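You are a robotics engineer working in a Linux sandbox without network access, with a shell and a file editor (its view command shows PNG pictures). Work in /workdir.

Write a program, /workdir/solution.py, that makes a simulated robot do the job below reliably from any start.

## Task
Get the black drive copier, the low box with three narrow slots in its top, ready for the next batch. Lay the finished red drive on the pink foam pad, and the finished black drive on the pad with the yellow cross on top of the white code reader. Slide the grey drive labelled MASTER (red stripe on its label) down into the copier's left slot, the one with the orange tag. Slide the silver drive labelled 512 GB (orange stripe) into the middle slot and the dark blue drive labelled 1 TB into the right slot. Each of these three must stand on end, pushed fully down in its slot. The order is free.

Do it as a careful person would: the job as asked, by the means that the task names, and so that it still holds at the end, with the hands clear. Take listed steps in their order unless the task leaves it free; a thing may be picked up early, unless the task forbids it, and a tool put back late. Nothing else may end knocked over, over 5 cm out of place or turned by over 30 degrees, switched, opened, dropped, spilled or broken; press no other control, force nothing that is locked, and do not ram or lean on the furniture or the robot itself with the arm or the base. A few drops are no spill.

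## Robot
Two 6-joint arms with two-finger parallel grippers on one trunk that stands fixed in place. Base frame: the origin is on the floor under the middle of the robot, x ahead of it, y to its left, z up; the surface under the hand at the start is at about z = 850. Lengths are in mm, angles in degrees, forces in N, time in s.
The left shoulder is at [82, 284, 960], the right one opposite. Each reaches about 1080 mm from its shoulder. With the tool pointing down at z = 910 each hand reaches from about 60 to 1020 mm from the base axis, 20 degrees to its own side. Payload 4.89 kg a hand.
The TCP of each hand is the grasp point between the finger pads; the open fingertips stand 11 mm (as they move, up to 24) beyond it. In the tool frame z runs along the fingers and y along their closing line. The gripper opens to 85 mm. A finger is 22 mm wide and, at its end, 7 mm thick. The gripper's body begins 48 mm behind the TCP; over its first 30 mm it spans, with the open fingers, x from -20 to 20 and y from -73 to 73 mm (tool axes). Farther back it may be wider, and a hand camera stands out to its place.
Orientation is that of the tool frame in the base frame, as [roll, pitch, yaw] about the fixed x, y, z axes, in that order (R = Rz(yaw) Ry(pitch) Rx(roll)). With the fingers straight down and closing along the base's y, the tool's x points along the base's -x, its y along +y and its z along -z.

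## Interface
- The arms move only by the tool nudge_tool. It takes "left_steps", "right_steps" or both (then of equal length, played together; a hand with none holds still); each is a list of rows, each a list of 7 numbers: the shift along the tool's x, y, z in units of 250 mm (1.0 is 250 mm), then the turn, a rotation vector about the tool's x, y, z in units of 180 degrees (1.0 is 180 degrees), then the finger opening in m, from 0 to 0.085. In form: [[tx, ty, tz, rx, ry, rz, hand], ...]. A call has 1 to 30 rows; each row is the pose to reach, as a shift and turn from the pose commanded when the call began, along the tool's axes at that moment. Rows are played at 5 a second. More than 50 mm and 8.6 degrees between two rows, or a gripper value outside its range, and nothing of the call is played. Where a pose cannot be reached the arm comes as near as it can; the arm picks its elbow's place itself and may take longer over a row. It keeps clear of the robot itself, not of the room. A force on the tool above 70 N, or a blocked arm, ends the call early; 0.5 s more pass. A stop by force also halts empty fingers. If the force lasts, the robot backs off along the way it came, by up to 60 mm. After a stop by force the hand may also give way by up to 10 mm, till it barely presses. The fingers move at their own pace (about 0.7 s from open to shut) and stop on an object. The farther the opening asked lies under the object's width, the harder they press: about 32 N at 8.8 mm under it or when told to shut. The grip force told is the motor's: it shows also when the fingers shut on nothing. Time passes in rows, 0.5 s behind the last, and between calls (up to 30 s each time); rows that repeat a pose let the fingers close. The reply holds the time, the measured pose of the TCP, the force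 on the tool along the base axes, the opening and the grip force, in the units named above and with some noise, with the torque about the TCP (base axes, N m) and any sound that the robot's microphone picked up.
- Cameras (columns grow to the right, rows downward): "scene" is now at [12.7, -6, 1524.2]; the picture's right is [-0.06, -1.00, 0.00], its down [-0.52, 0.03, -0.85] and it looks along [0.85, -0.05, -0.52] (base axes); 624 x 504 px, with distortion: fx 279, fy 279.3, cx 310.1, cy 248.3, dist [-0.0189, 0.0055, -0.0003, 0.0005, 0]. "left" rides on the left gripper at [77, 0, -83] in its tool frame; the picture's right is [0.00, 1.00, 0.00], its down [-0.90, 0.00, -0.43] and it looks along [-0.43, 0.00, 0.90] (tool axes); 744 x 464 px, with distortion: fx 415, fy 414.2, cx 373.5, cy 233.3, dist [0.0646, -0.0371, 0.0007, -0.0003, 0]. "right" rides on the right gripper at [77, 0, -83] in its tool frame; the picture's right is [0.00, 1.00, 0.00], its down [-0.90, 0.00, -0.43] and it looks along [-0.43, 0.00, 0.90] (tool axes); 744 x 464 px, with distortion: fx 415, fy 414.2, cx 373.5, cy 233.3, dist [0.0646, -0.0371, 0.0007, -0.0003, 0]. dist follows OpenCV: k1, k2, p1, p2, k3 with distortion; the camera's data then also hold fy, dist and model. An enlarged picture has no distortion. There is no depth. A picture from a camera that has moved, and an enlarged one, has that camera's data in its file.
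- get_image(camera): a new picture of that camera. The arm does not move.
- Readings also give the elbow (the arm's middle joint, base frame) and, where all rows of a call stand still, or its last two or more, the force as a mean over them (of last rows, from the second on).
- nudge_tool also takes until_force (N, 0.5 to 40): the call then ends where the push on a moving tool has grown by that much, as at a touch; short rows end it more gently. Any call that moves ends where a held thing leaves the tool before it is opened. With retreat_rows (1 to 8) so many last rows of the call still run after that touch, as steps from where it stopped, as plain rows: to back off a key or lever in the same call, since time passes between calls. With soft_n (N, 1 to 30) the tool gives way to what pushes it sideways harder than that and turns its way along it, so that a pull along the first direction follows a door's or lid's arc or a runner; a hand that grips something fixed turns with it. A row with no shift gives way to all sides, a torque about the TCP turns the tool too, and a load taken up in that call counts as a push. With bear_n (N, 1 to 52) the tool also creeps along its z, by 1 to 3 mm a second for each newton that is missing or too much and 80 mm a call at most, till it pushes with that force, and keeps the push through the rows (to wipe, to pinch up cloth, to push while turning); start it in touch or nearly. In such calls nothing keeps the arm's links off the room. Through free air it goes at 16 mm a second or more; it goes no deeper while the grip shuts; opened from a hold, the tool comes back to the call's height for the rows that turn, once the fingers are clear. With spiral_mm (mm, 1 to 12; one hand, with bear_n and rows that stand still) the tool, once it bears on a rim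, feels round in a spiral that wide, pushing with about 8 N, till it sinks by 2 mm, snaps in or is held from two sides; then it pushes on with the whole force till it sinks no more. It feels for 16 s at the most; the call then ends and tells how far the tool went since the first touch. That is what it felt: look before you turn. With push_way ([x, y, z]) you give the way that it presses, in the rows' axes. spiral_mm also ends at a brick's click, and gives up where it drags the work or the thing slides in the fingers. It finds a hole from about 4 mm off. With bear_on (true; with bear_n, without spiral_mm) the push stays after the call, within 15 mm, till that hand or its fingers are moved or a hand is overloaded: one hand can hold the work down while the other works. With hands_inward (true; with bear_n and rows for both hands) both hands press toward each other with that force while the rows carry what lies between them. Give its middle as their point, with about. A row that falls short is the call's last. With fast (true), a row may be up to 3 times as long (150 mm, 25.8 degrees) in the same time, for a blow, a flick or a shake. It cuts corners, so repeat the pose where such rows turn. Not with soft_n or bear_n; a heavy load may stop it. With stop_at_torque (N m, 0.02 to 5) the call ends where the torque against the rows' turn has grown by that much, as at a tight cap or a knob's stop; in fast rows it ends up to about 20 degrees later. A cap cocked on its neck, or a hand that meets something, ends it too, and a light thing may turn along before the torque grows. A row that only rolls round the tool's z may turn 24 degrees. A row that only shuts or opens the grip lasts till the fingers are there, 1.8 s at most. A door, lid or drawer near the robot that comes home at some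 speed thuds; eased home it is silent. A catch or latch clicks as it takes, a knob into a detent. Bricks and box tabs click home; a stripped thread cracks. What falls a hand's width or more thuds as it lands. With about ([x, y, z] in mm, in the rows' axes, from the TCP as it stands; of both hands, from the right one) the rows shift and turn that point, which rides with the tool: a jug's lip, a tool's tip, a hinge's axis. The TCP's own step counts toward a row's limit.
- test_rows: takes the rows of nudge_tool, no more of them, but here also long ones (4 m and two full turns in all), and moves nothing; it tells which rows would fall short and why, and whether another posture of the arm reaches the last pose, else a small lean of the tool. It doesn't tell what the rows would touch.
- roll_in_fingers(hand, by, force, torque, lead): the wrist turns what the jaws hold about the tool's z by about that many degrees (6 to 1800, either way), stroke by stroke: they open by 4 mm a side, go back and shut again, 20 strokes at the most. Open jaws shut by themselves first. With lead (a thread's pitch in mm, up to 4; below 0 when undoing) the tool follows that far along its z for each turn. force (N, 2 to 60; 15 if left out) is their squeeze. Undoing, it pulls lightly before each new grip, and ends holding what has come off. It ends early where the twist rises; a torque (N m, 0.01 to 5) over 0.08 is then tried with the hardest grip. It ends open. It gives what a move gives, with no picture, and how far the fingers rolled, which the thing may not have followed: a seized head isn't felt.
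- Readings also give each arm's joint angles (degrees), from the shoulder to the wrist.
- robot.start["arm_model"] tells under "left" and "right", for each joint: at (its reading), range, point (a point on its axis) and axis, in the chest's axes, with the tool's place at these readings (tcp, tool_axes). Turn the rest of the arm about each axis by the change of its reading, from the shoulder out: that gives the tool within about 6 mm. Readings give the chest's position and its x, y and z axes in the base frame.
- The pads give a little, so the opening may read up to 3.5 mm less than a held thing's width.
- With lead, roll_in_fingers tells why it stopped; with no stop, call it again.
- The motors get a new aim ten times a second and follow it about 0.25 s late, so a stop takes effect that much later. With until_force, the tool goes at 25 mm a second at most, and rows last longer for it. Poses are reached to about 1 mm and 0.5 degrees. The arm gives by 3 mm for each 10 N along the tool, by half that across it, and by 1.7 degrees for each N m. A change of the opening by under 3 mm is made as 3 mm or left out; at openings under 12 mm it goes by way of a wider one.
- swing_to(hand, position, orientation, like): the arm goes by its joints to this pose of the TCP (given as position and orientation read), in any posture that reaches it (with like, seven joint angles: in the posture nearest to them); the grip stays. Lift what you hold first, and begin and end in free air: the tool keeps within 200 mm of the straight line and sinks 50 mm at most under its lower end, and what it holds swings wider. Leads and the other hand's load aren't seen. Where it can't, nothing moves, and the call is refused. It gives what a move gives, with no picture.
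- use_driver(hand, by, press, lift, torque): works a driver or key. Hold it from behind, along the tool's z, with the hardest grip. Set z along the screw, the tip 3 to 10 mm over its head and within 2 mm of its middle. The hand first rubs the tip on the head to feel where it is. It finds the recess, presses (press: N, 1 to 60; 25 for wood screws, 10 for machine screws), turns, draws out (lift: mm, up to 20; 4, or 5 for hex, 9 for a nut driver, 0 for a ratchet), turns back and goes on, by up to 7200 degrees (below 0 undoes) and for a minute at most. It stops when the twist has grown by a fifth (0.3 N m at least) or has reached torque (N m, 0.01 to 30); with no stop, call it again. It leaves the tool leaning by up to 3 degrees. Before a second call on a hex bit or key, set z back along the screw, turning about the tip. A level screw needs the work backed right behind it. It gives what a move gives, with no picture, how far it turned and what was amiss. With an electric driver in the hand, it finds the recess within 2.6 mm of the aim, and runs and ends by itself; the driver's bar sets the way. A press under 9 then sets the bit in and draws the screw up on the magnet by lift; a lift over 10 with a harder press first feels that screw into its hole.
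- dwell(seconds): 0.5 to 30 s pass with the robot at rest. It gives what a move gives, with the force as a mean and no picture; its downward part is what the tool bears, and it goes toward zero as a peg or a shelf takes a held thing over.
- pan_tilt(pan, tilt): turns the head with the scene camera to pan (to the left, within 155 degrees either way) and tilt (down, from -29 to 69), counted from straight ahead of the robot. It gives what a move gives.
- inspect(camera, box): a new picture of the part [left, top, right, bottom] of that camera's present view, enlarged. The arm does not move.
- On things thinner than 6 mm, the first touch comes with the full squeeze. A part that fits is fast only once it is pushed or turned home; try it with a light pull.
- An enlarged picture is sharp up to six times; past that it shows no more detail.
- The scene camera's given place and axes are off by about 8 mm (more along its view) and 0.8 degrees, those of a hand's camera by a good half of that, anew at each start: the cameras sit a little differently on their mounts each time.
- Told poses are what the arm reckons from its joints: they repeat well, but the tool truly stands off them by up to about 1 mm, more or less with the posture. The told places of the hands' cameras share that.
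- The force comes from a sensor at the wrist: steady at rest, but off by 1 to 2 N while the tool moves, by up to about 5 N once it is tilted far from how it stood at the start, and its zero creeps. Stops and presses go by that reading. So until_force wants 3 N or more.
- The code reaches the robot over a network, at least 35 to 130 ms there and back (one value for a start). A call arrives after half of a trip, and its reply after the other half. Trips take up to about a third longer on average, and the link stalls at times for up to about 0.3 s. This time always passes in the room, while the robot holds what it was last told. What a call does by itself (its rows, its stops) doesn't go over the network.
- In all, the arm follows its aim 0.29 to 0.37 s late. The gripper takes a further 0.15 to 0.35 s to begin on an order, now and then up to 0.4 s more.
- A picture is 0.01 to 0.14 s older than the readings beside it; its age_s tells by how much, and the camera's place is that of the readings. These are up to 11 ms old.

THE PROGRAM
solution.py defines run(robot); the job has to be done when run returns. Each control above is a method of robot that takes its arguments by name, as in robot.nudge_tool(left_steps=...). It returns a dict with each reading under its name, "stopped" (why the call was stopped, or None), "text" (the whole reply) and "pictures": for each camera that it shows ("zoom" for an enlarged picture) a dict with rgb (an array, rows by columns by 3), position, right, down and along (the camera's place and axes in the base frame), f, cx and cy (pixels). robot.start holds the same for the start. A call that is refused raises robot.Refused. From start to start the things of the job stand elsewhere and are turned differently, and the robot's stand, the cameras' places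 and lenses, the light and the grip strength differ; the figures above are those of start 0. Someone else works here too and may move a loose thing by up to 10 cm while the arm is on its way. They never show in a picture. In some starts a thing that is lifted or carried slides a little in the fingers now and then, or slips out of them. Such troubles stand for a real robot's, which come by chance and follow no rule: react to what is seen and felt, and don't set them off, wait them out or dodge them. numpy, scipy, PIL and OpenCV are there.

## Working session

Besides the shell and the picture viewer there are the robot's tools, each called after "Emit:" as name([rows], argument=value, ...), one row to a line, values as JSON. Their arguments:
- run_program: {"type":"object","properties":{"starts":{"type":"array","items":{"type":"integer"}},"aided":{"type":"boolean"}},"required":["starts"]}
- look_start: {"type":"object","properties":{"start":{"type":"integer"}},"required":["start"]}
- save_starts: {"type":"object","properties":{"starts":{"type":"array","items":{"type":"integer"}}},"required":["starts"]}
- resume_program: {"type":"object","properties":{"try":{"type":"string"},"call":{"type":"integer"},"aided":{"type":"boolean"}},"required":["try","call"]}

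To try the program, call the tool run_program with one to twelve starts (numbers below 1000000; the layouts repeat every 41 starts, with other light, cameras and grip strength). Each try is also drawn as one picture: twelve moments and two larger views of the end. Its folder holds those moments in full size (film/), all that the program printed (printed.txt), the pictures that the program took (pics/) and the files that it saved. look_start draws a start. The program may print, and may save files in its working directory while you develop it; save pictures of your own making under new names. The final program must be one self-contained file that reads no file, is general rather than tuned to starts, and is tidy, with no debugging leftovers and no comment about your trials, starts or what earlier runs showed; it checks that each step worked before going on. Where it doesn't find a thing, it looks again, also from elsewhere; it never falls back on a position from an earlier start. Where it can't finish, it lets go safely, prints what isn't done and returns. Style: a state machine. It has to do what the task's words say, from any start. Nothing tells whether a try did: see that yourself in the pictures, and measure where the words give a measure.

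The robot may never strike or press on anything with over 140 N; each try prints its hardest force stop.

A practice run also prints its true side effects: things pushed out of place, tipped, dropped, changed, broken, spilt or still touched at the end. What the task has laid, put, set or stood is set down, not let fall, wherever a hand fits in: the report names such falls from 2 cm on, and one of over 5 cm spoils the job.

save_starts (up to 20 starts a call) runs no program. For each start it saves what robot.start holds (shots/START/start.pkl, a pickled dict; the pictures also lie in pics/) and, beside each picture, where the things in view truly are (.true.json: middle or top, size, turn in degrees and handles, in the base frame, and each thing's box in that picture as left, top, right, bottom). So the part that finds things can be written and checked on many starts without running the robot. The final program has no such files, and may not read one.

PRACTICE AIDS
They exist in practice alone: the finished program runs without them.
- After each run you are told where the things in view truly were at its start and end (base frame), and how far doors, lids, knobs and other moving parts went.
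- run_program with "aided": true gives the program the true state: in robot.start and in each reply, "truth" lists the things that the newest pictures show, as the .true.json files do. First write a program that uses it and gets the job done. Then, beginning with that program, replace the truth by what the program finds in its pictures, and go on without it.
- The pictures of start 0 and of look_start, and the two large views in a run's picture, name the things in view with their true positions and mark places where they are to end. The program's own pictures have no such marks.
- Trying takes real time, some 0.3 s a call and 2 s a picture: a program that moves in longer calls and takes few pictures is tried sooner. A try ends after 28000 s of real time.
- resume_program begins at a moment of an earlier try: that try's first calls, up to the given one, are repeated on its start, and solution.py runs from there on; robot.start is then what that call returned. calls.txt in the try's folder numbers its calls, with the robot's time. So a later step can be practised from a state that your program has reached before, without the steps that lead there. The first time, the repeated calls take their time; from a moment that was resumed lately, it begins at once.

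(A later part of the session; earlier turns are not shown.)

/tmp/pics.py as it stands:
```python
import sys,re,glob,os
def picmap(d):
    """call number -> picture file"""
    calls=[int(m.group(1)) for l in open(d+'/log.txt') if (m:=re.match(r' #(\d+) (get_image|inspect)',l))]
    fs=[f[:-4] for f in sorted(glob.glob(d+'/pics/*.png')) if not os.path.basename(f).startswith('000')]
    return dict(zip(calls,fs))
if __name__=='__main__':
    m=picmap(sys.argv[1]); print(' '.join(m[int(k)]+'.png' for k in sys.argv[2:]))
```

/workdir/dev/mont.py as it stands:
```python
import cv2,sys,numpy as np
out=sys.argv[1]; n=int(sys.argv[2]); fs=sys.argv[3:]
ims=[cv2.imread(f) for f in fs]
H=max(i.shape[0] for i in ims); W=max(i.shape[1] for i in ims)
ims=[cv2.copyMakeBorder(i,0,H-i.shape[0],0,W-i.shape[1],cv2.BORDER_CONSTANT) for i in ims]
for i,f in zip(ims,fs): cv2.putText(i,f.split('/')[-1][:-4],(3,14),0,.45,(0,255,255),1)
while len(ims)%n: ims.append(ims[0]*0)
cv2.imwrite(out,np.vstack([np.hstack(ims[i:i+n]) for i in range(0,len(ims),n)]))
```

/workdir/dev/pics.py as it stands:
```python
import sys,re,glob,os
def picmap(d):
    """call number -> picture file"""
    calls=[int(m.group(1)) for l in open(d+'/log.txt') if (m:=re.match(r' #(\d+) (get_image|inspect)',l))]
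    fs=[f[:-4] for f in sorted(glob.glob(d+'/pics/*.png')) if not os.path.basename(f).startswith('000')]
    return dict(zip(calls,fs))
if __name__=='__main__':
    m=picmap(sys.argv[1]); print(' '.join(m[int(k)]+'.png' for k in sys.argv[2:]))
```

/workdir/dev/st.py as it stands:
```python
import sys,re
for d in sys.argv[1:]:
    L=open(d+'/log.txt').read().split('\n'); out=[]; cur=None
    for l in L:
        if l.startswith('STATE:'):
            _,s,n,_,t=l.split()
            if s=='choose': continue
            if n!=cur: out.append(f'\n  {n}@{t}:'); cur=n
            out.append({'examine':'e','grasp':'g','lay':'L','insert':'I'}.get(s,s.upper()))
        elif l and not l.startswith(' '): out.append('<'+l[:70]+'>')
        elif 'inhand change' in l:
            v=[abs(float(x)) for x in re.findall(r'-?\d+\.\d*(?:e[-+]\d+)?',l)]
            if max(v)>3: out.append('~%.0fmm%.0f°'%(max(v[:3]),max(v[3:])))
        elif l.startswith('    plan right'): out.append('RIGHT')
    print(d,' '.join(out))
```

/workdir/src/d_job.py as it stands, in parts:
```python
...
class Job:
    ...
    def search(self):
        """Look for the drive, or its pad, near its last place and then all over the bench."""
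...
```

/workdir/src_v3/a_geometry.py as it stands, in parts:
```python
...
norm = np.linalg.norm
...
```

```bash
cd /workdir && python3 dev/st.py runs/018_* | grep -v "e g L $\|e g L e g I PRESS $\|SURVEY $" | sed 's/: the drive left the fingers//g'; grep -h -B1 "left the fingers" runs/018_*/log.txt | grep "^ #" | cut -c1-110
```

```text
runs/018_start101 
  red@31.7: e g L ~7mm0° 
  silver@128.7: e g L e g I ~3mm0° PRESS 
  blue@198.7: e g L <LAY (blue)> RECOVER SEARCH e g I PRESS 
  master@278.6: e g L e g I PRESS CHECK <All five drives are in place.>
runs/018_start143 
  master@224.8: e g L e g I PRESS CHECK <All five drives are in place.>
runs/018_start186 
  master@267.3: e g L e g I PRESS CHECK <All five drives are in place.>
runs/018_start228 
  silver@97.7: e g I PRESS 
  master@207.3: e g L e g I <INSERT (master)> RECOVER SEARCH e g e e g <GRASP (master)> RECOVER e g L e g I PRESS CHECK <All five drives are in place.>
runs/018_start270 
  master@242.2: e g L e g I PRESS CHECK <All five drives are in place.>
runs/018_start312 
  silver@92.9: e g L ~6mm0° e g I ~5mm0° PRESS 
  master@223.9: e g L e g I <INSERT (master)> RECOVER SEARCH e g <GRASP (master)> RECOVER SEARCH e g L e g ~13mm0° I PRESS CHECK <All five drives are in place.>
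runs/018_start354 
  blue@164.5: e g <GRASP (blue)> RECOVER SEARCH e g L e g I ~6mm2° PRESS 
  master@260.4: e g L e g I PRESS CHECK <All five drives are in place.>
runs/018_start396 
  silver@291.9: e g L <LAY (silver)> RECOVER SEARCH e g L ~3mm0° e g I PRESS 
  master@470.0: e g L <LAY (master)> RECOVER SEARCH e g L <LAY (master)> RECOVER SEARCH e g I PRESS CHECK <All five drives are in place.>
runs/018_start412 
  master@237.8: e g L e g I PRESS CHECK <All five drives are in place.>
runs/018_start454 
  silver@89.8: e g L <LAY (silver)> RECOVER SEARCH e g L <LAY (silver)> RECOVER SEARCH e g I PRESS 
  master@261.4: e g L ~5mm0° e g I PRESS CHECK <All five drives are in place.>
runs/018_start501 
  silver@93.3: e g I PRESS 
  master@217.1: e g L e g I PRESS CHECK <All five drives are in place.>
runs/018_start59 
  master@225.2: e g L e g I PRESS CHECK <All five drives are in place.>
 #47 t82.8 l n23 [699.9, -112.5, 974.3] [180.0, 40.2, 117.3] F[2.0, 1.6, -0.9] g57.9/0.1  stopped in row 6 (le
 #122 t215.9 l n18 [503.9, 59.8, 885.5] [-179.6, 0.1, -147.7] F[0.5, 0.3, 0.1] g58.2/0.0  stopped in row 13 (l
 #31 t56.4 l n5 [614.2, 67.6, 923.7] [-179.9, -0.2, 7.3] F[-0.2, 0.2, 0.9] g58.4/0.2  stopped in row 4 (left h
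 #150 t244.8 l n20 [619.0, 230.3, 949.8] [-179.6, -4.5, 175.5] F[0.0, -0.1, -1.2] g58.0/0.1  stopped in row 7 
 #168 t297.5 l n1 [636.4, 194.6, 881.7] [-161.1, -11.6, 179.7] F[0.8, -1.2, -0.1] g58.0/0.1  
 #164 t262.8 l n20 [709.4, 150.5, 1024.9] [179.5, 45.0, 175.3] F[3.0, -1.6, 0.0] g58.1/0.1  stopped in row 16 
 #176 t294.5 l n4 [597.9, 162.1, 887.2] [-179.7, 45.0, -176.8] F[3.8, -2.0, -0.3] g58.1/0.0  stopped in row 4 
 #104 t178.2 l n4 [537.3, 19.6, 884.4] [-179.6, 0.0, 94.1] F[-0.1, -0.2, 0.0] g58.3/0.0  stopped in row 4 (lef
 #29 t55.7 l n22 [607.7, 79.6, 944.5] [-179.9, -0.2, 14.4] F[-0.1, 0.8, -0.2] g58.4/0.0  stopped in row 20 (le
 #42 t94.8 l n4 [625.9, 88.9, 902.2] [178.6, -11.2, 20.0] F[0.2, 0.3, -0.2] g58.4/0.1  stopped in row 4 (left 
 #55 t134.2 l n4 [626.0, 87.7, 899.7] [178.6, 8.2, 17.3] F[-0.5, 0.8, -0.1] g58.4/0.0  stopped in row 4 (left 
 #87 t207.4 l n23 [620.6, -122.4, 978.6] [-179.4, 40.0, 146.4] F[-0.6, 2.2, 0.4] g58.0/0.1  stopped in row 11 
 #139 t308.7 l n30 [510.6, 235.8, 885.5] [-179.8, -0.1, 146.0] F[-0.4, 0.6, 0.2] g58.0/0.0  stopped in row 10 
 #240 t484.9 l n26 [575.5, 287.6, 884.4] [179.8, 0.3, 130.5] F[-0.8, 0.8, -0.3] g58.4/0.0  stopped in row 8 (l
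 #255 t527.4 l n22 [475.2, 309.3, 884.7] [179.8, 0.2, 178.8] F[-0.3, 0.7, 0.4] g58.4/0.1  stopped in row 22 (l
 #62 t105.8 l n30 [503.3, 231.5, 884.5] [-180.0, -0.3, 114.0] F[0.3, 0.0, -0.2] g58.0/0.1  stopped in row 15 (
 #79 t144.8 l n2 [487.0, 225.9, 879.0] [-179.9, -0.2, -175.8] F[0.4, -0.5, 1.4] g58.0/0.2  stopped in row 2 (l
```

```bash
cd /workdir && awk '/#150 /,/#180 /' runs/018_start228/log.txt | grep -v "None" | cut -c1-170 | grep -v "^    label" | head -60; python3 dev/mont.py /tmp/m.png 3 $(python3 dev/pics.py runs/018_start228 $(awk '/#150 /,/#178 /' runs/018_start228/log.txt | grep -o "^ #[0-9]* \(get_image\|inspect\)" | tr -dc '0-9\n' | head -9))
```

```text
 #150 t244.8 l n20 [619.0, 230.3, 949.8] [-179.6, -4.5, 175.5] F[0.0, -0.1, -1.2] g58.0/0.1  stopped in row 7 (left hand): the held thing left the tool; the commanded pos
INSERT (master): the drive left the fingers
STATE: recover master t 244.8
 #151 t246.3 l n1 [619.1, 230.3, 949.9] [-179.5, -4.4, 175.5] F[0.2, -0.3, -1.1] g85.1/0.1  
 #152 t247.9 l n4 [622.7, 230.3, 994.9] [-179.5, -4.4, 175.6] F[0.6, -0.4, -0.8] g85.1/0.1  
STATE: search master t 247.9
 #153 t250.9 l n11 [380.2, 461.9, 1200.6] [179.9, -0.2, 179.7] F[0.0, -0.3, -0.4] g85.1/0.1  
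 #154 inspect {'camera': 'scene', 'box': [117, 179, 311, 336]}
 #155 inspect {'camera': 'scene', 'box': [169, 231, 273, 315]}
STATE: choose master t 250.9
STATE: examine master t 250.9
 #156 t267.5 l n12 [634.5, 253.8, 944.5] [179.9, -14.9, -179.5] F[0.9, -0.9, -1.1] g85.1/0.1  
 #157 get_image {'camera': 'left'}
    plan [ 0.   0.  11.6 -0.   0.   0. ] 81 copier [-330.   200.   -75.2] yaw 180.0 tilt 0.0 cpu 0.5
STATE: grasp master t 267.5
 #158 t269.7 l n4 [583.3, 253.1, 901.3] [-180.0, 0.0, 175.9] F[0.5, -0.1, 0.0] g81.2/0.0  
 #159 get_image {'camera': 'left'}
STATE: choose master t 269.7
STATE: examine master t 269.7
 #160 t272.5 l n4 [633.1, 253.2, 943.9] [-180.0, -15.2, -180.0] F[1.0, -0.6, -1.5] g85.1/0.1  
 #161 get_image {'camera': 'left'}
STATE: choose master t 272.5
STATE: examine master t 272.5
 #162 t284.2 l n27 [630.1, 174.6, 936.7] [179.9, 5.9, 13.9] F[-0.1, -0.1, -0.7] g85.1/0.0  
 #163 get_image {'camera': 'left'}
    plan [30.   0.  14.7 -0.  45.   0. ] 81 copier [-410.   160.   -75.2] yaw 180.0 tilt 0.0 cpu 0.6
STATE: grasp master t 284.2
 #164 t291.6 l n30 [637.5, 194.4, 920.9] [-163.1, -13.4, -175.5] F[1.0, -1.6, -0.8] g81.2/0.1  
 #165 get_image {'camera': 'left'}
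 #166 t293.6 l n3 [637.6, 195.2, 908.6] [-161.1, -11.6, 179.7] F[1.0, -1.8, -0.2] g81.2/0.0  
 #167 t295.8 l n7 [636.5, 195.1, 881.6] [-161.1, -11.6, 179.7] F[0.9, -1.6, -0.2] g81.2/0.0 {'until_force': 6} 
 #168 t297.5 l n1 [636.4, 194.6, 881.7] [-161.1, -11.6, 179.7] F[0.8, -1.2, -0.1] g58.0/0.1  
GRASP (master): the drive left the fingers
STATE: recover master t 297.5
 #169 t299.4 l n1 [636.4, 194.6, 881.7] [-161.1, -11.6, 179.7] F[0.8, -1.5, -0.1] g85.1/0.1  
 #170 t301.0 l n4 [644.8, 209.6, 923.3] [-161.1, -11.6, 179.7] F[0.6, -1.3, -0.7] g85.1/0.0  
STATE: choose master t 301.0
STATE: examine master t 301.0
 #171 t307.2 l n27 [642.8, 184.4, 952.1] [-179.7, 14.5, 40.4] F[0.6, -1.0, -1.2] g85.1/0.0  
 #172 get_image {'camera': 'left'}
    plan [ 0.   0.  11.6 -0.   0.   0. ] 81 copier [-330.   160.   -75.2] yaw 180.0 tilt 0.0 cpu 6.3
STATE: grasp master t 307.2
 #173 t318.7 l n22 [655.3, 182.2, 901.9] [180.0, 0.2, 179.8] F[0.0, 0.1, 0.1] g81.2/0.0  
 #174 get_image {'camera': 'left'}
 #175 t320.3 l n2 [656.2, 181.1, 894.2] [-179.9, 0.2, 179.8] F[-0.1, 0.1, 0.1] g81.2/0.0  
 #176 t322.5 l n7 [656.2, 181.1, 867.0] [-179.9, -0.3, 179.8] F[-0.2, -0.2, 0.2] g81.2/0.0 {'until_force': 6} 
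 #177 t323.8 l n1 [656.2, 181.1, 867.1] [-179.9, -0.3, 179.8] F[-0.4, -0.1, 0.7] g70.0/22.8  
 #178 t325.4 l n4 [656.1, 181.0, 884.7] [-179.9, -0.3, 179.8] F[0.1, -0.3, -1.0] g70.0/22.8  
 #179 get_image {'camera': 'left'}
    find other [655.9 180.5 872.9] yaw 179.9 tilt 0.0 like 0.86 sup 1.00 err [-0.1 -0.5 -0.1] tyaw 180.0 ttilt 0
    inhand change [ 0.1  0.5  0.4 -0.   0.  -0. ]
STATE: lay master t 325.4
 #180 t327.9 l n7 [517.7, 201.0, 884.6] [179.7, -0.2, 175.7] F[0.2, -0.3, -0.8] g70.0/23.2  
```

View /tmp/m.png

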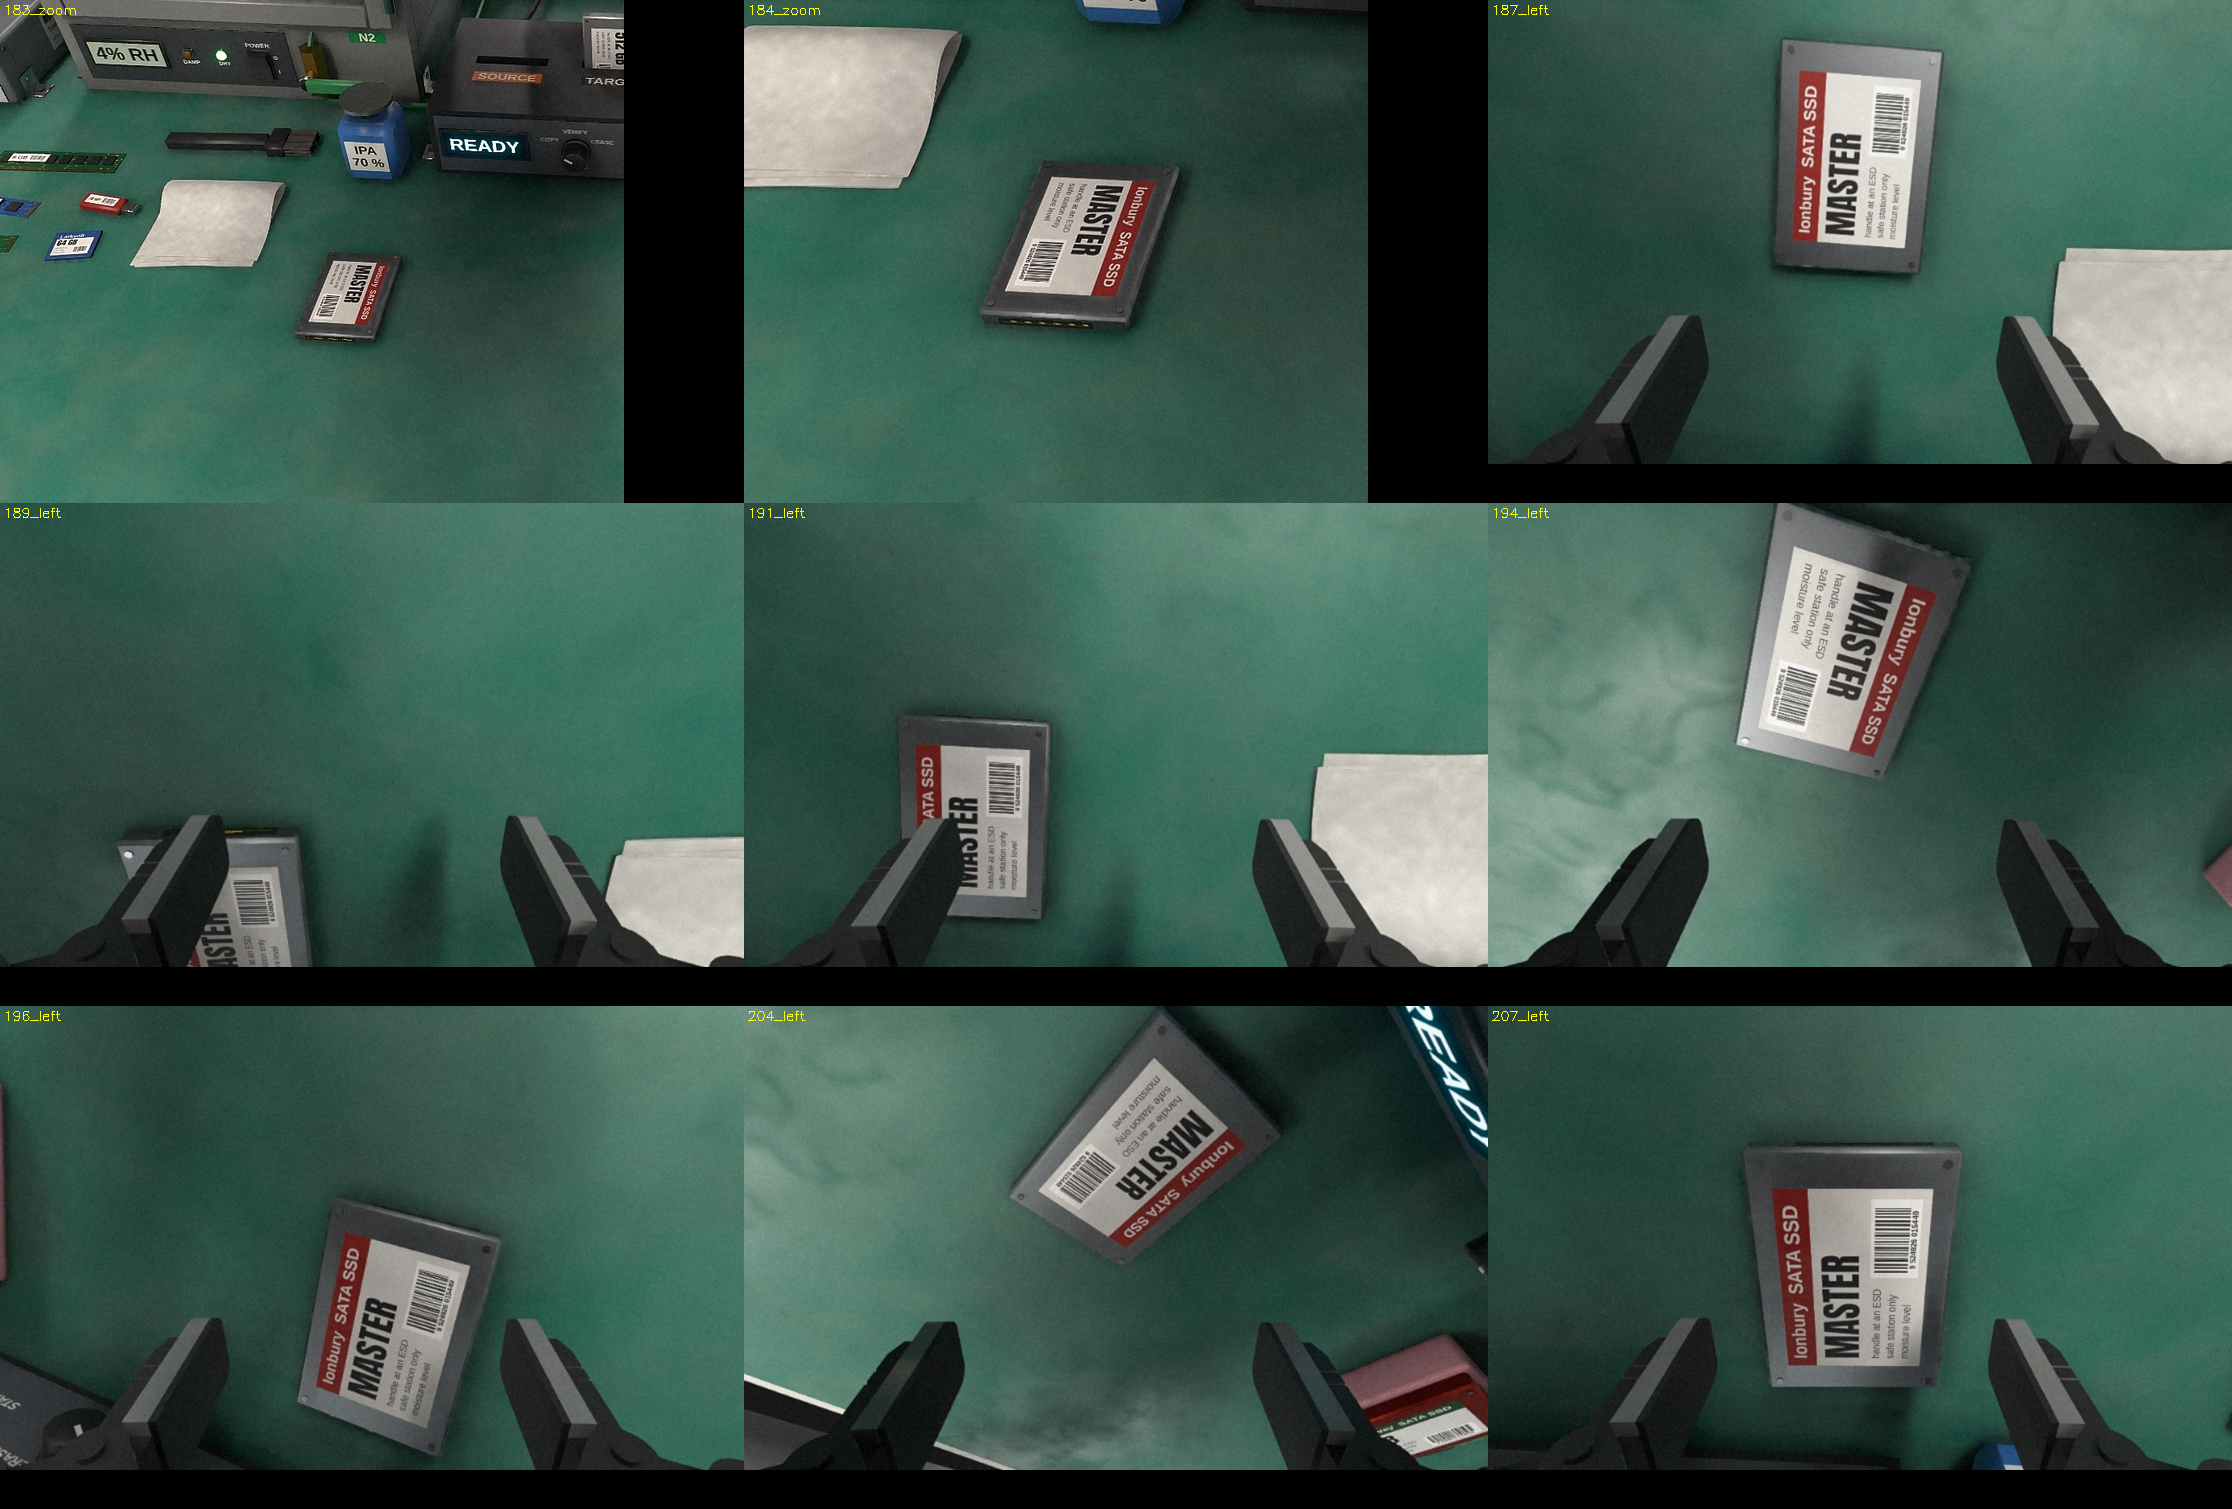

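```bash
cd /workdir && awk '/#159 /,/#174 /' runs/018_start228/log.txt | grep -v "None" | cut -c1-170 | grep "^    label\|get_image"; cat dev/lib.py | head -60; sed -n 1,60p dev/t_set.py
```

```text
 #159 get_image {'camera': 'left'}
 #161 get_image {'camera': 'left'}
    label master [643.1 178.4 833.8] yaw 158.5 tilt 42.4 like 0.68 sup 0.62 err [-11.9  -8.6 -21.2] tyaw 177.0 ttilt 0
 #163 get_image {'camera': 'left'}
    label master [641.8 185.6 853.9] yaw 163.6 tilt 60.3 like 0.63 sup 0.60 err [-13.2  -1.4  -1.1] tyaw 177.0 ttilt 0
 #165 get_image {'camera': 'left'}
    label master [641.7 184.7 849.8] yaw 157.5 tilt 59.1 like 0.64 sup 0.57 err [-13.3  -2.3  -5.2] tyaw 177.0 ttilt 0
 #172 get_image {'camera': 'left'}
    label master [654.9 181.6 855. ] yaw 179.8 tilt 0.1 like 0.88 sup 1.00 err [-1.1 -0.4 -0. ] tyaw 180.0 ttilt 0
    label master [654.9 181.6 854.9] yaw 179.8 tilt 0.1 like 0.88 sup 1.00 err [-1.1 -0.4 -0.1] tyaw 180.0 ttilt 0
    label master [654.9 181.6 854.9] yaw 179.8 tilt 0.1 like 0.88 sup 1.00 err [-1.1 -0.4 -0.1] tyaw 180.0 ttilt 0
    label master [652.5 179.1 851.2] yaw 176.1 tilt 41.6 like 0.72 sup 0.62 err [-3.5 -2.9 -3.8] tyaw 180.0 ttilt 0
    label master [654.9 181.6 854.9] yaw 179.8 tilt 0.1 like 0.88 sup 1.00 err [-1.1 -0.4 -0.1] tyaw 180.0 ttilt 0
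    label master [642.  176.4 844.2] yaw -172.9 tilt 15.8 like 0.76 sup 0.76 err [-14.   -5.6 -10.8] tyaw 180.0 ttilt 0
    label master [654.9 181.6 855. ] yaw 179.8 tilt 0.1 like 0.88 sup 1.00 err [-1.1 -0.4 -0. ] tyaw 180.0 ttilt 0
    label master [654.7 178.4 848. ] yaw -178.3 tilt 9.1 like 0.78 sup 0.74 err [-1.3 -3.6 -7. ] tyaw 180.0 ttilt 0
 #174 get_image {'camera': 'left'}
import sys,os,json,pickle,time,glob
exec(''.join(open('/workdir/src/'+f).read() for f in('a_geometry.py','b_vision.py','c_arm.py','d_job.py')))
np.set_printoptions(precision=2,suppress=True,linewidth=200)
def load(f,mount=np.zeros(6)):
    f=f.replace('.png','')
    d=json.load(open(f+'.json')); d['rgb']=cv2.imread(f+'.png')[...,::-1]
    return View(d,from_vector(np.array(mount,float)))
exec(open('/workdir/dev/lib.py').read())
import collections
S=pickle.load(open('dev/set.pkl','rb')); rng=np.random.default_rng(0)
MO=pickle.load(open('dev/mounts.pkl','rb')) if os.path.exists('dev/mounts.pkl') else {}
kinds=sys.argv[1].split(','); verbose=len(sys.argv)>2
R=collections.defaultdict(list); t0=time.time()
for s in S:
    if s['kind'] not in kinds: continue
    k=s['kind']; v=load(s['pic'],np.zeros(6) if k.startswith('head') else MO.get(s['run'],s['mount']))
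    for rep in range(2):
        if k in('lying','head'): g=shift(*rng.uniform(-1,1,3)*(8,8,10))@s['pose']@turn('z',rng.uniform(-5,5)); f=find_label(v,s['name'],g,60,10)
        elif k.endswith('seated'): g=shift(*rng.uniform(-1,1,3)*(3,3,10))@s['pose']; f=find_label(v,s['name'],g,40,10,patterns=LABEL_IN_SLOT)
        elif k=='held': g=s['pose']@from_vector(rng.uniform(-1,1,6)*(6,1,3,.3,6,1)); f=find(v,LABEL[s['name']],g,30,10,HELD)
        elif k=='slot': g=s['pose']@from_vector(rng.uniform(-1,1,6)*(3,3,.5,0,0,.5)); f=find(v,SLOT,g,8,0)
        if f is None: R[k,s['run']].append((s,None,None)); continue
        e=to_vector(inverse(s['pose'])@f.pose)
        if k not in('held','slot'): e[:3]=f.pose[:3,3]-s['pose'][:3,3]
        R[k,s['run']].append((s,e,f))
for (k,run),L in sorted(R.items()):
    E=np.array([e for _,e,_ in L if e is not None]); med=np.median(E,0)
    use={'held':[1,3,5],'slot':[0,1,2,5]}.get(k,[0,1,2,3,4,5])
    lim=np.array([1.5,1.5,1.5,1.2,1.2,1.2])*(3 if k.startswith('head') else .6 if k=='slot' else 1)
    bad=[(s,e,f) for s,e,f in L if e is not None and np.any(np.abs(e-med)[use]>lim[use])]
    print(k,run[5:],'n',len(L),'miss',sum(e is None for _,e,_ in L),'bad',len(bad),'med',med,'p90',np.percentile(np.abs(E-med),90,axis=0),'minsup %.2f'%min(f.support for _,_,f in L if f))
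    if verbose:
        for s,e,f in bad: print('     bad',s['pic'][-8:],s['name'],e-med,'%.2f %.2f'%(f.likeness,f.support))
        for s,e,f in L:
            if e is None: print('     miss',s['pic'][-8:],s['name'])
print('secs',time.time()-t0)
```

```bash
cd /workdir && cat > dev/merits.py <<'EOF'
import sys,re,collections,numpy as np
R=collections.defaultdict(list)
for d in sys.argv[1:]:
    st=None;first=False
    for l in open(d+'/log.txt'):
        if l.startswith('STATE:'): _,st,name,_,t=l.split()
        elif re.match(r' #\d+ (get_image|inspect)',l): first=True; call=l.split()[0]
        elif l.startswith('    label') and first and (l.split()[1]==name or st=='check'):
            first=False
            m=re.search(r'tilt ([\d.]+) like ([\d.]+) sup ([\d.]+) err \[(.*)\] tyaw \S+ ttilt (\S+)',l)
            if not m: R[st].append((None,d,call,l.strip())); continue
            e=np.linalg.norm([float(x) for x in m[4].split()]); dt=abs(float(m[1])-float(m[5]))
            R[st].append((float(m[2])+float(m[3]),d,call,f'{l.split()[1]} like {m[2]} sup {m[3]} err {e:.1f} dtilt {dt:.1f} ttilt {m[5]}',e>5 or dt>5))
for st,L in R.items():
    if st in('survey','search'): continue
    G=sorted([x for x in L if x[0]]); print(st,len(L),'none',len(L)-len(G))
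    for x in G[:9]+[x for x in G[9:] if x[4]]: print('   %.2f'%x[0],x[1][5:],*x[2:4],'WRONG' if x[4] else '')
    print('   none:',[(x[1][5:],x[2]) for x in L if not x[0]][:12])
EOF
python3 dev/merits.py runs/015_* runs/016_* runs/017_* runs/018_*
```

```text
examine 274 none 3
   1.23 018_start228 #163 master like 0.63 sup 0.60 err 13.3 dtilt 60.3 ttilt 0 WRONG
   1.43 015_start1 #189 master like 0.69 sup 0.74 err 22.1 dtilt 9.3 ttilt 90 WRONG
   1.70 018_start143 #55 silver like 0.82 sup 0.88 err 0.5 dtilt 0.1 ttilt 0 
   1.70 018_start396 #162 silver like 0.89 sup 0.81 err 0.6 dtilt 0.7 ttilt 0 
   1.76 015_start1 #54 silver like 0.90 sup 0.86 err 0.8 dtilt 0.2 ttilt 0 
   1.76 018_start270 #74 silver like 0.88 sup 0.88 err 0.5 dtilt 0.5 ttilt 0 
   1.77 015_start1 #70 silver like 0.87 sup 0.90 err 0.9 dtilt 0.3 ttilt 0 
   1.77 018_start412 #70 silver like 0.87 sup 0.90 err 0.8 dtilt 0.7 ttilt 0 
   1.78 015_start6 #86 silver like 0.85 sup 0.93 err 0.8 dtilt 0.4 ttilt 0 
   none: [('017_start10', '#54'), ('018_start228', '#161'), ('018_start228', '#172')]
grasp 267 none 1
   1.21 018_start228 #165 master like 0.64 sup 0.57 err 14.5 dtilt 59.1 ttilt 0 WRONG
   1.36 018_start270 #41 black like 0.79 sup 0.57 err 1.0 dtilt 0.1 ttilt 0 
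   1.46 015_start5 #41 black like 0.82 sup 0.64 err 1.0 dtilt 0.2 ttilt 0 
   1.52 017_start11 #57 silver like 0.64 sup 0.88 err 0.6 dtilt 0.3 ttilt 0 
   1.53 018_start454 #158 master like 0.63 sup 0.90 err 0.6 dtilt 0.2 ttilt 0 
   1.54 018_start59 #143 master like 0.66 sup 0.88 err 0.6 dtilt 0.3 ttilt 0 
   1.57 018_start143 #73 silver like 0.78 sup 0.79 err 1.5 dtilt 1.1 ttilt 0 
   1.59 018_start454 #71 silver like 0.61 sup 0.98 err 0.8 dtilt 0.1 ttilt 0 
   1.60 017_start16 #142 master like 0.72 sup 0.88 err 0.5 dtilt 0.1 ttilt 0 
   none: [('018_start228', '#159')]
lay 152 none 4
   1.57 018_start396 #129 black like 0.83 sup 0.74 err 0.9 dtilt 0.3 ttilt 0 
   1.58 017_start8 #84 silver like 0.77 sup 0.81 err 0.5 dtilt 0.2 ttilt 0 
   1.59 015_start5 #72 silver like 0.78 sup 0.81 err 1.1 dtilt 0.4 ttilt 0 
   1.60 015_start1 #68 silver like 0.77 sup 0.83 err 1.4 dtilt 0.6 ttilt 0 
   1.60 017_start14 #73 silver like 0.77 sup 0.83 err 0.3 dtilt 0.5 ttilt 0 
   1.62 018_start354 #69 silver like 0.79 sup 0.83 err 0.7 dtilt 0.2 ttilt 0 
   1.63 015_start4 #68 silver like 0.77 sup 0.86 err 1.0 dtilt 0.5 ttilt 0 
   1.63 018_start101 #84 silver like 0.80 sup 0.83 err 1.0 dtilt 0.2 ttilt 0 
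   1.64 018_start396 #160 silver like 0.78 sup 0.86 err 0.7 dtilt 0.4 ttilt 0 
   none: [('016_start0', '#102'), ('016_start0', '#220'), ('016_start12', '#100'), ('018_start312', '#195')]
insert 87 none 0
   1.74 015_start6 #105 silver like 0.74 sup 1.00 err 0.6 dtilt 0.4 ttilt 90 
   1.74 015_start9 #73 silver like 0.74 sup 1.00 err 0.7 dtilt 0.2 ttilt 91 
   1.74 017_start10 #94 silver like 0.74 sup 1.00 err 0.8 dtilt 3.3 ttilt 90 
   1.76 015_start17 #89 silver like 0.76 sup 1.00 err 0.8 dtilt 0.3 ttilt 90 
   1.76 018_start412 #89 silver like 0.76 sup 1.00 err 0.9 dtilt 4.1 ttilt 90 
   1.76 018_start454 #105 silver like 0.76 sup 1.00 err 1.6 dtilt 3.6 ttilt 90 
   1.77 015_start4 #89 silver like 0.77 sup 1.00 err 1.6 dtilt 1.1 ttilt 90 
   1.77 017_start13 #90 silver like 0.77 sup 1.00 err 1.5 dtilt 4.0 ttilt 91 
   1.77 018_start501 #73 silver like 0.77 sup 1.00 err 0.5 dtilt 3.3 ttilt 90 
   none: []
press 87 none 0
   1.76 015_start4 #95 silver like 0.87 sup 0.89 err 1.3 dtilt 0.0 ttilt 90 
   1.77 016_start12 #129 silver like 0.88 sup 0.89 err 1.7 dtilt 2.6 ttilt 90 
   1.79 018_start143 #96 silver like 0.86 sup 0.93 err 0.9 dtilt 2.9 ttilt 90 
   1.81 016_start0 #131 silver like 0.88 sup 0.93 err 0.7 dtilt 1.9 ttilt 91 
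   1.82 018_start501 #79 silver like 0.89 sup 0.93 err 1.0 dtilt 2.6 ttilt 90 
   1.83 018_start412 #181 master like 0.94 sup 0.89 err 0.3 dtilt 0.5 ttilt 90 
   1.84 018_start412 #95 silver like 0.88 sup 0.96 err 1.6 dtilt 2.7 ttilt 90 
   1.86 015_start6 #111 silver like 0.86 sup 1.00 err 0.4 dtilt 0.2 ttilt 90 
   1.86 015_start9 #171 master like 0.93 sup 0.93 err 0.9 dtilt 0.3 ttilt 90 
   none: []
check 150 none 0
   1.79 017_start11 #187 master like 0.94 sup 0.85 err 2.2 dtilt 4.0 ttilt 90 
   1.82 016_start0 #255 master like 0.93 sup 0.89 err 1.8 dtilt 4.0 ttilt 91 
   1.83 017_start10 #222 master like 0.94 sup 0.89 err 2.4 dtilt 4.7 ttilt 90 
   1.83 018_start59 #188 master like 0.94 sup 0.89 err 3.0 dtilt 4.2 ttilt 90 
   1.86 015_start17 #187 master like 0.93 sup 0.93 err 7.1 dtilt 2.7 ttilt 90 WRONG
   1.86 015_start9 #177 master like 0.93 sup 0.93 err 2.2 dtilt 0.5 ttilt 90 
   1.86 018_start228 #219 master like 0.93 sup 0.93 err 2.7 dtilt 4.0 ttilt 90 
   1.86 018_start312 #230 master like 0.93 sup 0.93 err 1.4 dtilt 0.1 ttilt 90 
   1.87 015_start1 #183 red like 0.97 sup 0.90 err 3.9 dtilt 0.9 ttilt 0 
   1.87 015_start1 #200 master like 0.94 sup 0.93 err 7.3 dtilt 2.8 ttilt 90 WRONG
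   1.89 015_start6 #217 master like 0.93 sup 0.96 err 10.8 dtilt 5.9 ttilt 90 WRONG
   1.89 016_start12 #284 silver like 0.89 sup 1.00 err 2.9 dtilt 5.9 ttilt 90 WRONG
   1.89 016_start15 #288 silver like 0.89 sup 1.00 err 2.4 dtilt 5.4 ttilt 90 WRONG
   1.89 017_start10 #220 silver like 0.89 sup 1.00 err 2.2 dtilt 5.6 ttilt 90 WRONG
   1.89 017_start16 #185 silver like 0.89 sup 1.00 err 2.2 dtilt 6.2 ttilt 89 WRONG
   1.89 018_start143 #186 silver like 0.89 sup 1.00 err 1.3 dtilt 5.2 ttilt 90 WRONG
   1.89 018_start186 #202 silver like 0.89 sup 1.00 err 1.6 dtilt 5.4 ttilt 90 WRONG
   1.89 018_start396 #291 silver like 0.89 sup 1.00 err 1.9 dtilt 5.5 ttilt 90 WRONG
   1.89 018_start501 #175 silver like 0.89 sup 1.00 err 2.3 dtilt 5.6 ttilt 90 WRONG
   1.90 015_start1 #187 master like 0.94 sup 0.96 err 19.1 dtilt 7.0 ttilt 90 WRONG
   1.90 018_start454 #201 silver like 0.90 sup 1.00 err 1.6 dtilt 5.4 ttilt 90 WRONG
   1.91 018_start501 #177 master like 0.91 sup 1.00 err 3.0 dtilt 5.4 ttilt 91 WRONG
   1.94 015_start4 #187 master like 0.94 sup 1.00 err 5.1 dtilt 4.3 ttilt 89 WRONG
   1.94 015_start5 #191 master like 0.94 sup 1.00 err 8.0 dtilt 1.9 ttilt 90 WRONG
   1.96 015_start9 #174 black like 0.96 sup 1.00 err 5.3 dtilt 0.7 ttilt 0 WRONG
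   none: []
```

```bash
cd /workdir && awk '/#29 /,/#76 /' runs/018_start396/log.txt | grep -v "None" | cut -c1-150 | grep -v "^    label\|STATE: choose" | head -75; python3 dev/mont.py /tmp/m.png 3 $(python3 dev/pics.py runs/018_start396 $(awk '/#29 /,/#76 /' runs/018_start396/log.txt | grep -o "^ #[0-9]* \(get_image\|inspect\)" | tr -dc '0-9\n' | sed -n '2p;3p;4p;6p;7p;8p'))
```

```text
 #29 t55.7 l n22 [607.7, 79.6, 944.5] [-179.9, -0.2, 14.4] F[-0.1, 0.8, -0.2] g58.4/0.0  stopped in row 20 (left hand): the held thing left the tool; 
LAY (red): the drive left the fingers
STATE: recover red t 55.7
 #30 t57.0 l n1 [607.6, 79.6, 944.5] [-179.9, -0.2, 14.4] F[-0.4, 1.1, 0.0] g85.3/0.0  
 #31 t58.6 l n4 [607.2, 79.8, 989.2] [-179.9, -0.2, 14.4] F[-0.5, 0.5, 0.0] g85.3/0.1  
STATE: search red t 58.6
 #32 t64.2 l n24 [380.2, 461.7, 1200.4] [179.9, 0.2, -179.8] F[-0.1, 0.7, 0.3] g85.3/0.0  
 #33 inspect {'camera': 'scene', 'box': [186, 188, 368, 334]}
 #34 inspect {'camera': 'scene', 'box': [228, 221, 332, 305]}
STATE: examine red t 64.2
 #35 t81.8 l n15 [663.0, 82.0, 957.7] [-179.9, -15.1, 179.8] F[-0.5, 0.3, 0.1] g85.3/0.1  
 #36 get_image {'camera': 'left'}
    plan [ 10.    0.   14.4  -0.  -20.   -0. ] 81 foam [ 0.   0.  17.2] yaw 0.0 tilt 0.0 cpu 0.5
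STATE: grasp red t 81.8
 #37 t88.1 l n25 [626.2, 89.3, 918.1] [179.3, -10.9, 20.3] F[0.0, 0.3, 0.4] g81.3/0.0  
 #38 get_image {'camera': 'left'}
 #39 t89.8 l n2 [626.0, 88.2, 911.3] [179.1, -11.4, 20.4] F[0.3, 0.5, -0.6] g81.3/0.1  
 #40 t92.0 l n7 [626.2, 88.6, 883.2] [178.6, -11.3, 20.0] F[0.0, 0.9, -0.4] g81.3/0.2 {'until_force': 6} 
 #41 t93.3 l n1 [626.2, 88.6, 883.3] [178.6, -11.3, 20.0] F[-0.1, 1.0, 0.2] g69.9/26.4  
 #42 t94.8 l n4 [625.9, 88.9, 902.2] [178.6, -11.2, 20.0] F[0.2, 0.3, -0.2] g58.4/0.1  stopped in row 4 (left hand): the held thing left the tool; the
GRASP (red): the drive left the fingers
STATE: recover red t 94.8
 #43 t96.2 l n1 [625.9, 88.9, 902.3] [178.6, -11.2, 20.0] F[-0.4, 0.6, -0.4] g85.3/0.0  
 #44 t97.7 l n4 [616.9, 86.8, 946.0] [178.6, -11.2, 20.0] F[-0.8, 0.4, 0.0] g85.3/0.0  
STATE: search red t 97.7
 #45 t103.6 l n25 [379.8, 461.4, 1200.4] [180.0, 0.1, -179.9] F[-0.5, 0.1, -0.3] g85.3/0.2  
 #46 inspect {'camera': 'scene', 'box': [188, 193, 364, 336]}
 #47 inspect {'camera': 'scene', 'box': [228, 221, 332, 305]}
STATE: examine red t 103.6
 #48 t120.5 l n15 [665.0, 83.4, 957.0] [179.8, -14.9, 179.9] F[-1.1, 0.4, -0.4] g85.3/0.0  
 #49 get_image {'camera': 'left'}
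    plan [10.   0.  11.6 -0.   0.   0. ] 76 foam [ 0.   0.  17.2] yaw 0.0 tilt 0.0 cpu 0.5
STATE: grasp red t 120.5
 #50 t127.5 l n28 [625.7, 87.5, 915.2] [179.3, 8.6, 17.8] F[-1.0, 0.5, 1.0] g76.4/0.0  
 #51 get_image {'camera': 'left'}
 #52 t129.1 l n2 [625.5, 88.2, 907.9] [178.7, 8.2, 17.8] F[-0.8, 0.2, 0.6] g76.4/0.1  
 #53 t131.3 l n7 [625.7, 88.0, 879.7] [178.7, 8.2, 17.8] F[-0.5, 0.3, 0.5] g76.4/0.0 {'until_force': 6} 
 #54 t132.6 l n1 [625.7, 87.9, 879.8] [178.7, 8.2, 17.2] F[-1.1, 0.5, 0.3] g69.9/25.6  
 #55 t134.2 l n4 [626.0, 87.7, 899.7] [178.6, 8.2, 17.3] F[-0.5, 0.8, -0.1] g58.4/0.0  stopped in row 4 (left hand): the held thing left the tool; the
GRASP (red): the drive left the fingers
STATE: recover red t 134.2
 #56 t135.6 l n1 [625.9, 87.6, 899.8] [178.6, 8.2, 17.3] F[-0.2, 0.8, 0.1] g85.3/0.0  
 #57 t137.1 l n4 [631.7, 91.0, 944.6] [178.6, 8.2, 17.3] F[-0.7, 0.7, -0.3] g85.3/0.1  
STATE: search red t 137.1
 #58 t142.7 l n24 [380.6, 461.4, 1200.1] [-180.0, 0.1, 179.9] F[-0.4, 0.7, -0.5] g85.3/0.0  
 #59 inspect {'camera': 'scene', 'box': [188, 193, 365, 335]}
 #60 inspect {'camera': 'scene', 'box': [229, 222, 333, 306]}
STATE: examine red t 142.7
 #61 t159.7 l n15 [667.0, 81.2, 951.8] [179.8, -14.9, 179.9] F[-0.5, 0.9, 0.2] g85.3/0.0  
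 #62 get_image {'camera': 'left'}
    plan [ 20.    0.   14.4  -0.  -20.   -0. ] 76 foam [ 0.   0.  17.2] yaw 0.0 tilt 0.0 cpu 0.5
STATE: grasp red t 159.7
 #63 t166.5 l n27 [636.0, 85.2, 913.7] [-178.9, -19.7, 15.2] F[-0.6, -0.1, -0.2] g76.4/0.0  
 #64 get_image {'camera': 'left'}
 #65 t168.1 l n2 [636.9, 86.3, 906.8] [-180.0, -20.1, 15.6] F[-0.5, 1.2, 0.3] g76.4/0.0  
 #66 t170.3 l n7 [636.8, 86.3, 879.5] [180.0, -20.1, 15.1] F[0.2, 0.6, 0.7] g76.4/0.3 {'until_force': 6} 
 #67 t171.7 l n1 [636.8, 86.3, 879.8] [179.9, -20.1, 15.1] F[1.2, 0.7, 1.0] g69.9/25.9  
 #68 t173.2 l n4 [636.7, 86.5, 901.4] [180.0, -20.1, 15.1] F[-0.2, 0.9, -0.8] g69.9/25.8  
 #69 get_image {'camera': 'left'}
    find other [616.9  80.9 886. ] yaw 15.5 tilt 0.3 like 0.83 sup 0.64 err [-0.1 -0.1  0. ] tyaw 16.0 ttilt 0
    find other [616.9  80.9 886. ] yaw 15.5 tilt 0.4 like 0.83 sup 0.64 err [-0.1 -0.1 -0. ] tyaw 16.0 ttilt 0
    find other [616.9  80.9 886. ] yaw 15.5 tilt 0.3 like 0.83 sup 0.64 err [-0.1 -0.1  0. ] tyaw 16.0 ttilt 0
    find other [616.9  80.9 886. ] yaw 15.5 tilt 0.6 like 0.83 sup 0.64 err [-0.1 -0.1 -0. ] tyaw 16.0 ttilt 0
    find other [616.8  80.9 886.3] yaw 15.4 tilt 0.7 like 0.83 sup 0.60 err [-0.2 -0.1  0.3] tyaw 16.0 ttilt 0
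    inhand change [ 0.  0.  0.  0.  0. -0.]
STATE: lay red t 173.2
 #70 t175.7 l n3 [623.6, 76.4, 945.0] [179.9, -19.9, 0.7] F[0.3, 0.4, -0.8] g69.9/25.9  
 #71 get_image {'camera': 'left'}
    find other [603.2  76.1 929.4] yaw 1.0 tilt 0.3 like 0.83 sup 0.64 err [0.2 0.1 0.4] tyaw 1.0 ttilt 0
    find other [603.3  76.1 929.4] yaw 1.0 tilt 0.5 like 0.83 sup 0.64 err [0.3 0.1 0.4] tyaw 1.0 ttilt 0
    find other [603.2  76.1 929.4] yaw 1.0 tilt 0.3 like 0.83 sup 0.64 err [0.2 0.1 0.4] tyaw 1.0 ttilt 0
    find other [603.3  76.1 929.3] yaw 1.0 tilt 0.7 like 0.83 sup 0.64 err [0.3 0.1 0.3] tyaw 1.0 ttilt 0
    find other [603.1  76.2 929.7] yaw 0.9 tilt 0.8 like 0.84 sup 0.57 err [0.1 0.2 0.7] tyaw 1.0 ttilt 0
    inhand change [ 0.  0.  0.  0.  0. -0.]
 #72 t178.7 l n5 [626.3, -2.0, 912.7] [179.6, -20.2, 6.1] F[-0.7, 0.3, -1.1] g69.9/25.7  
```

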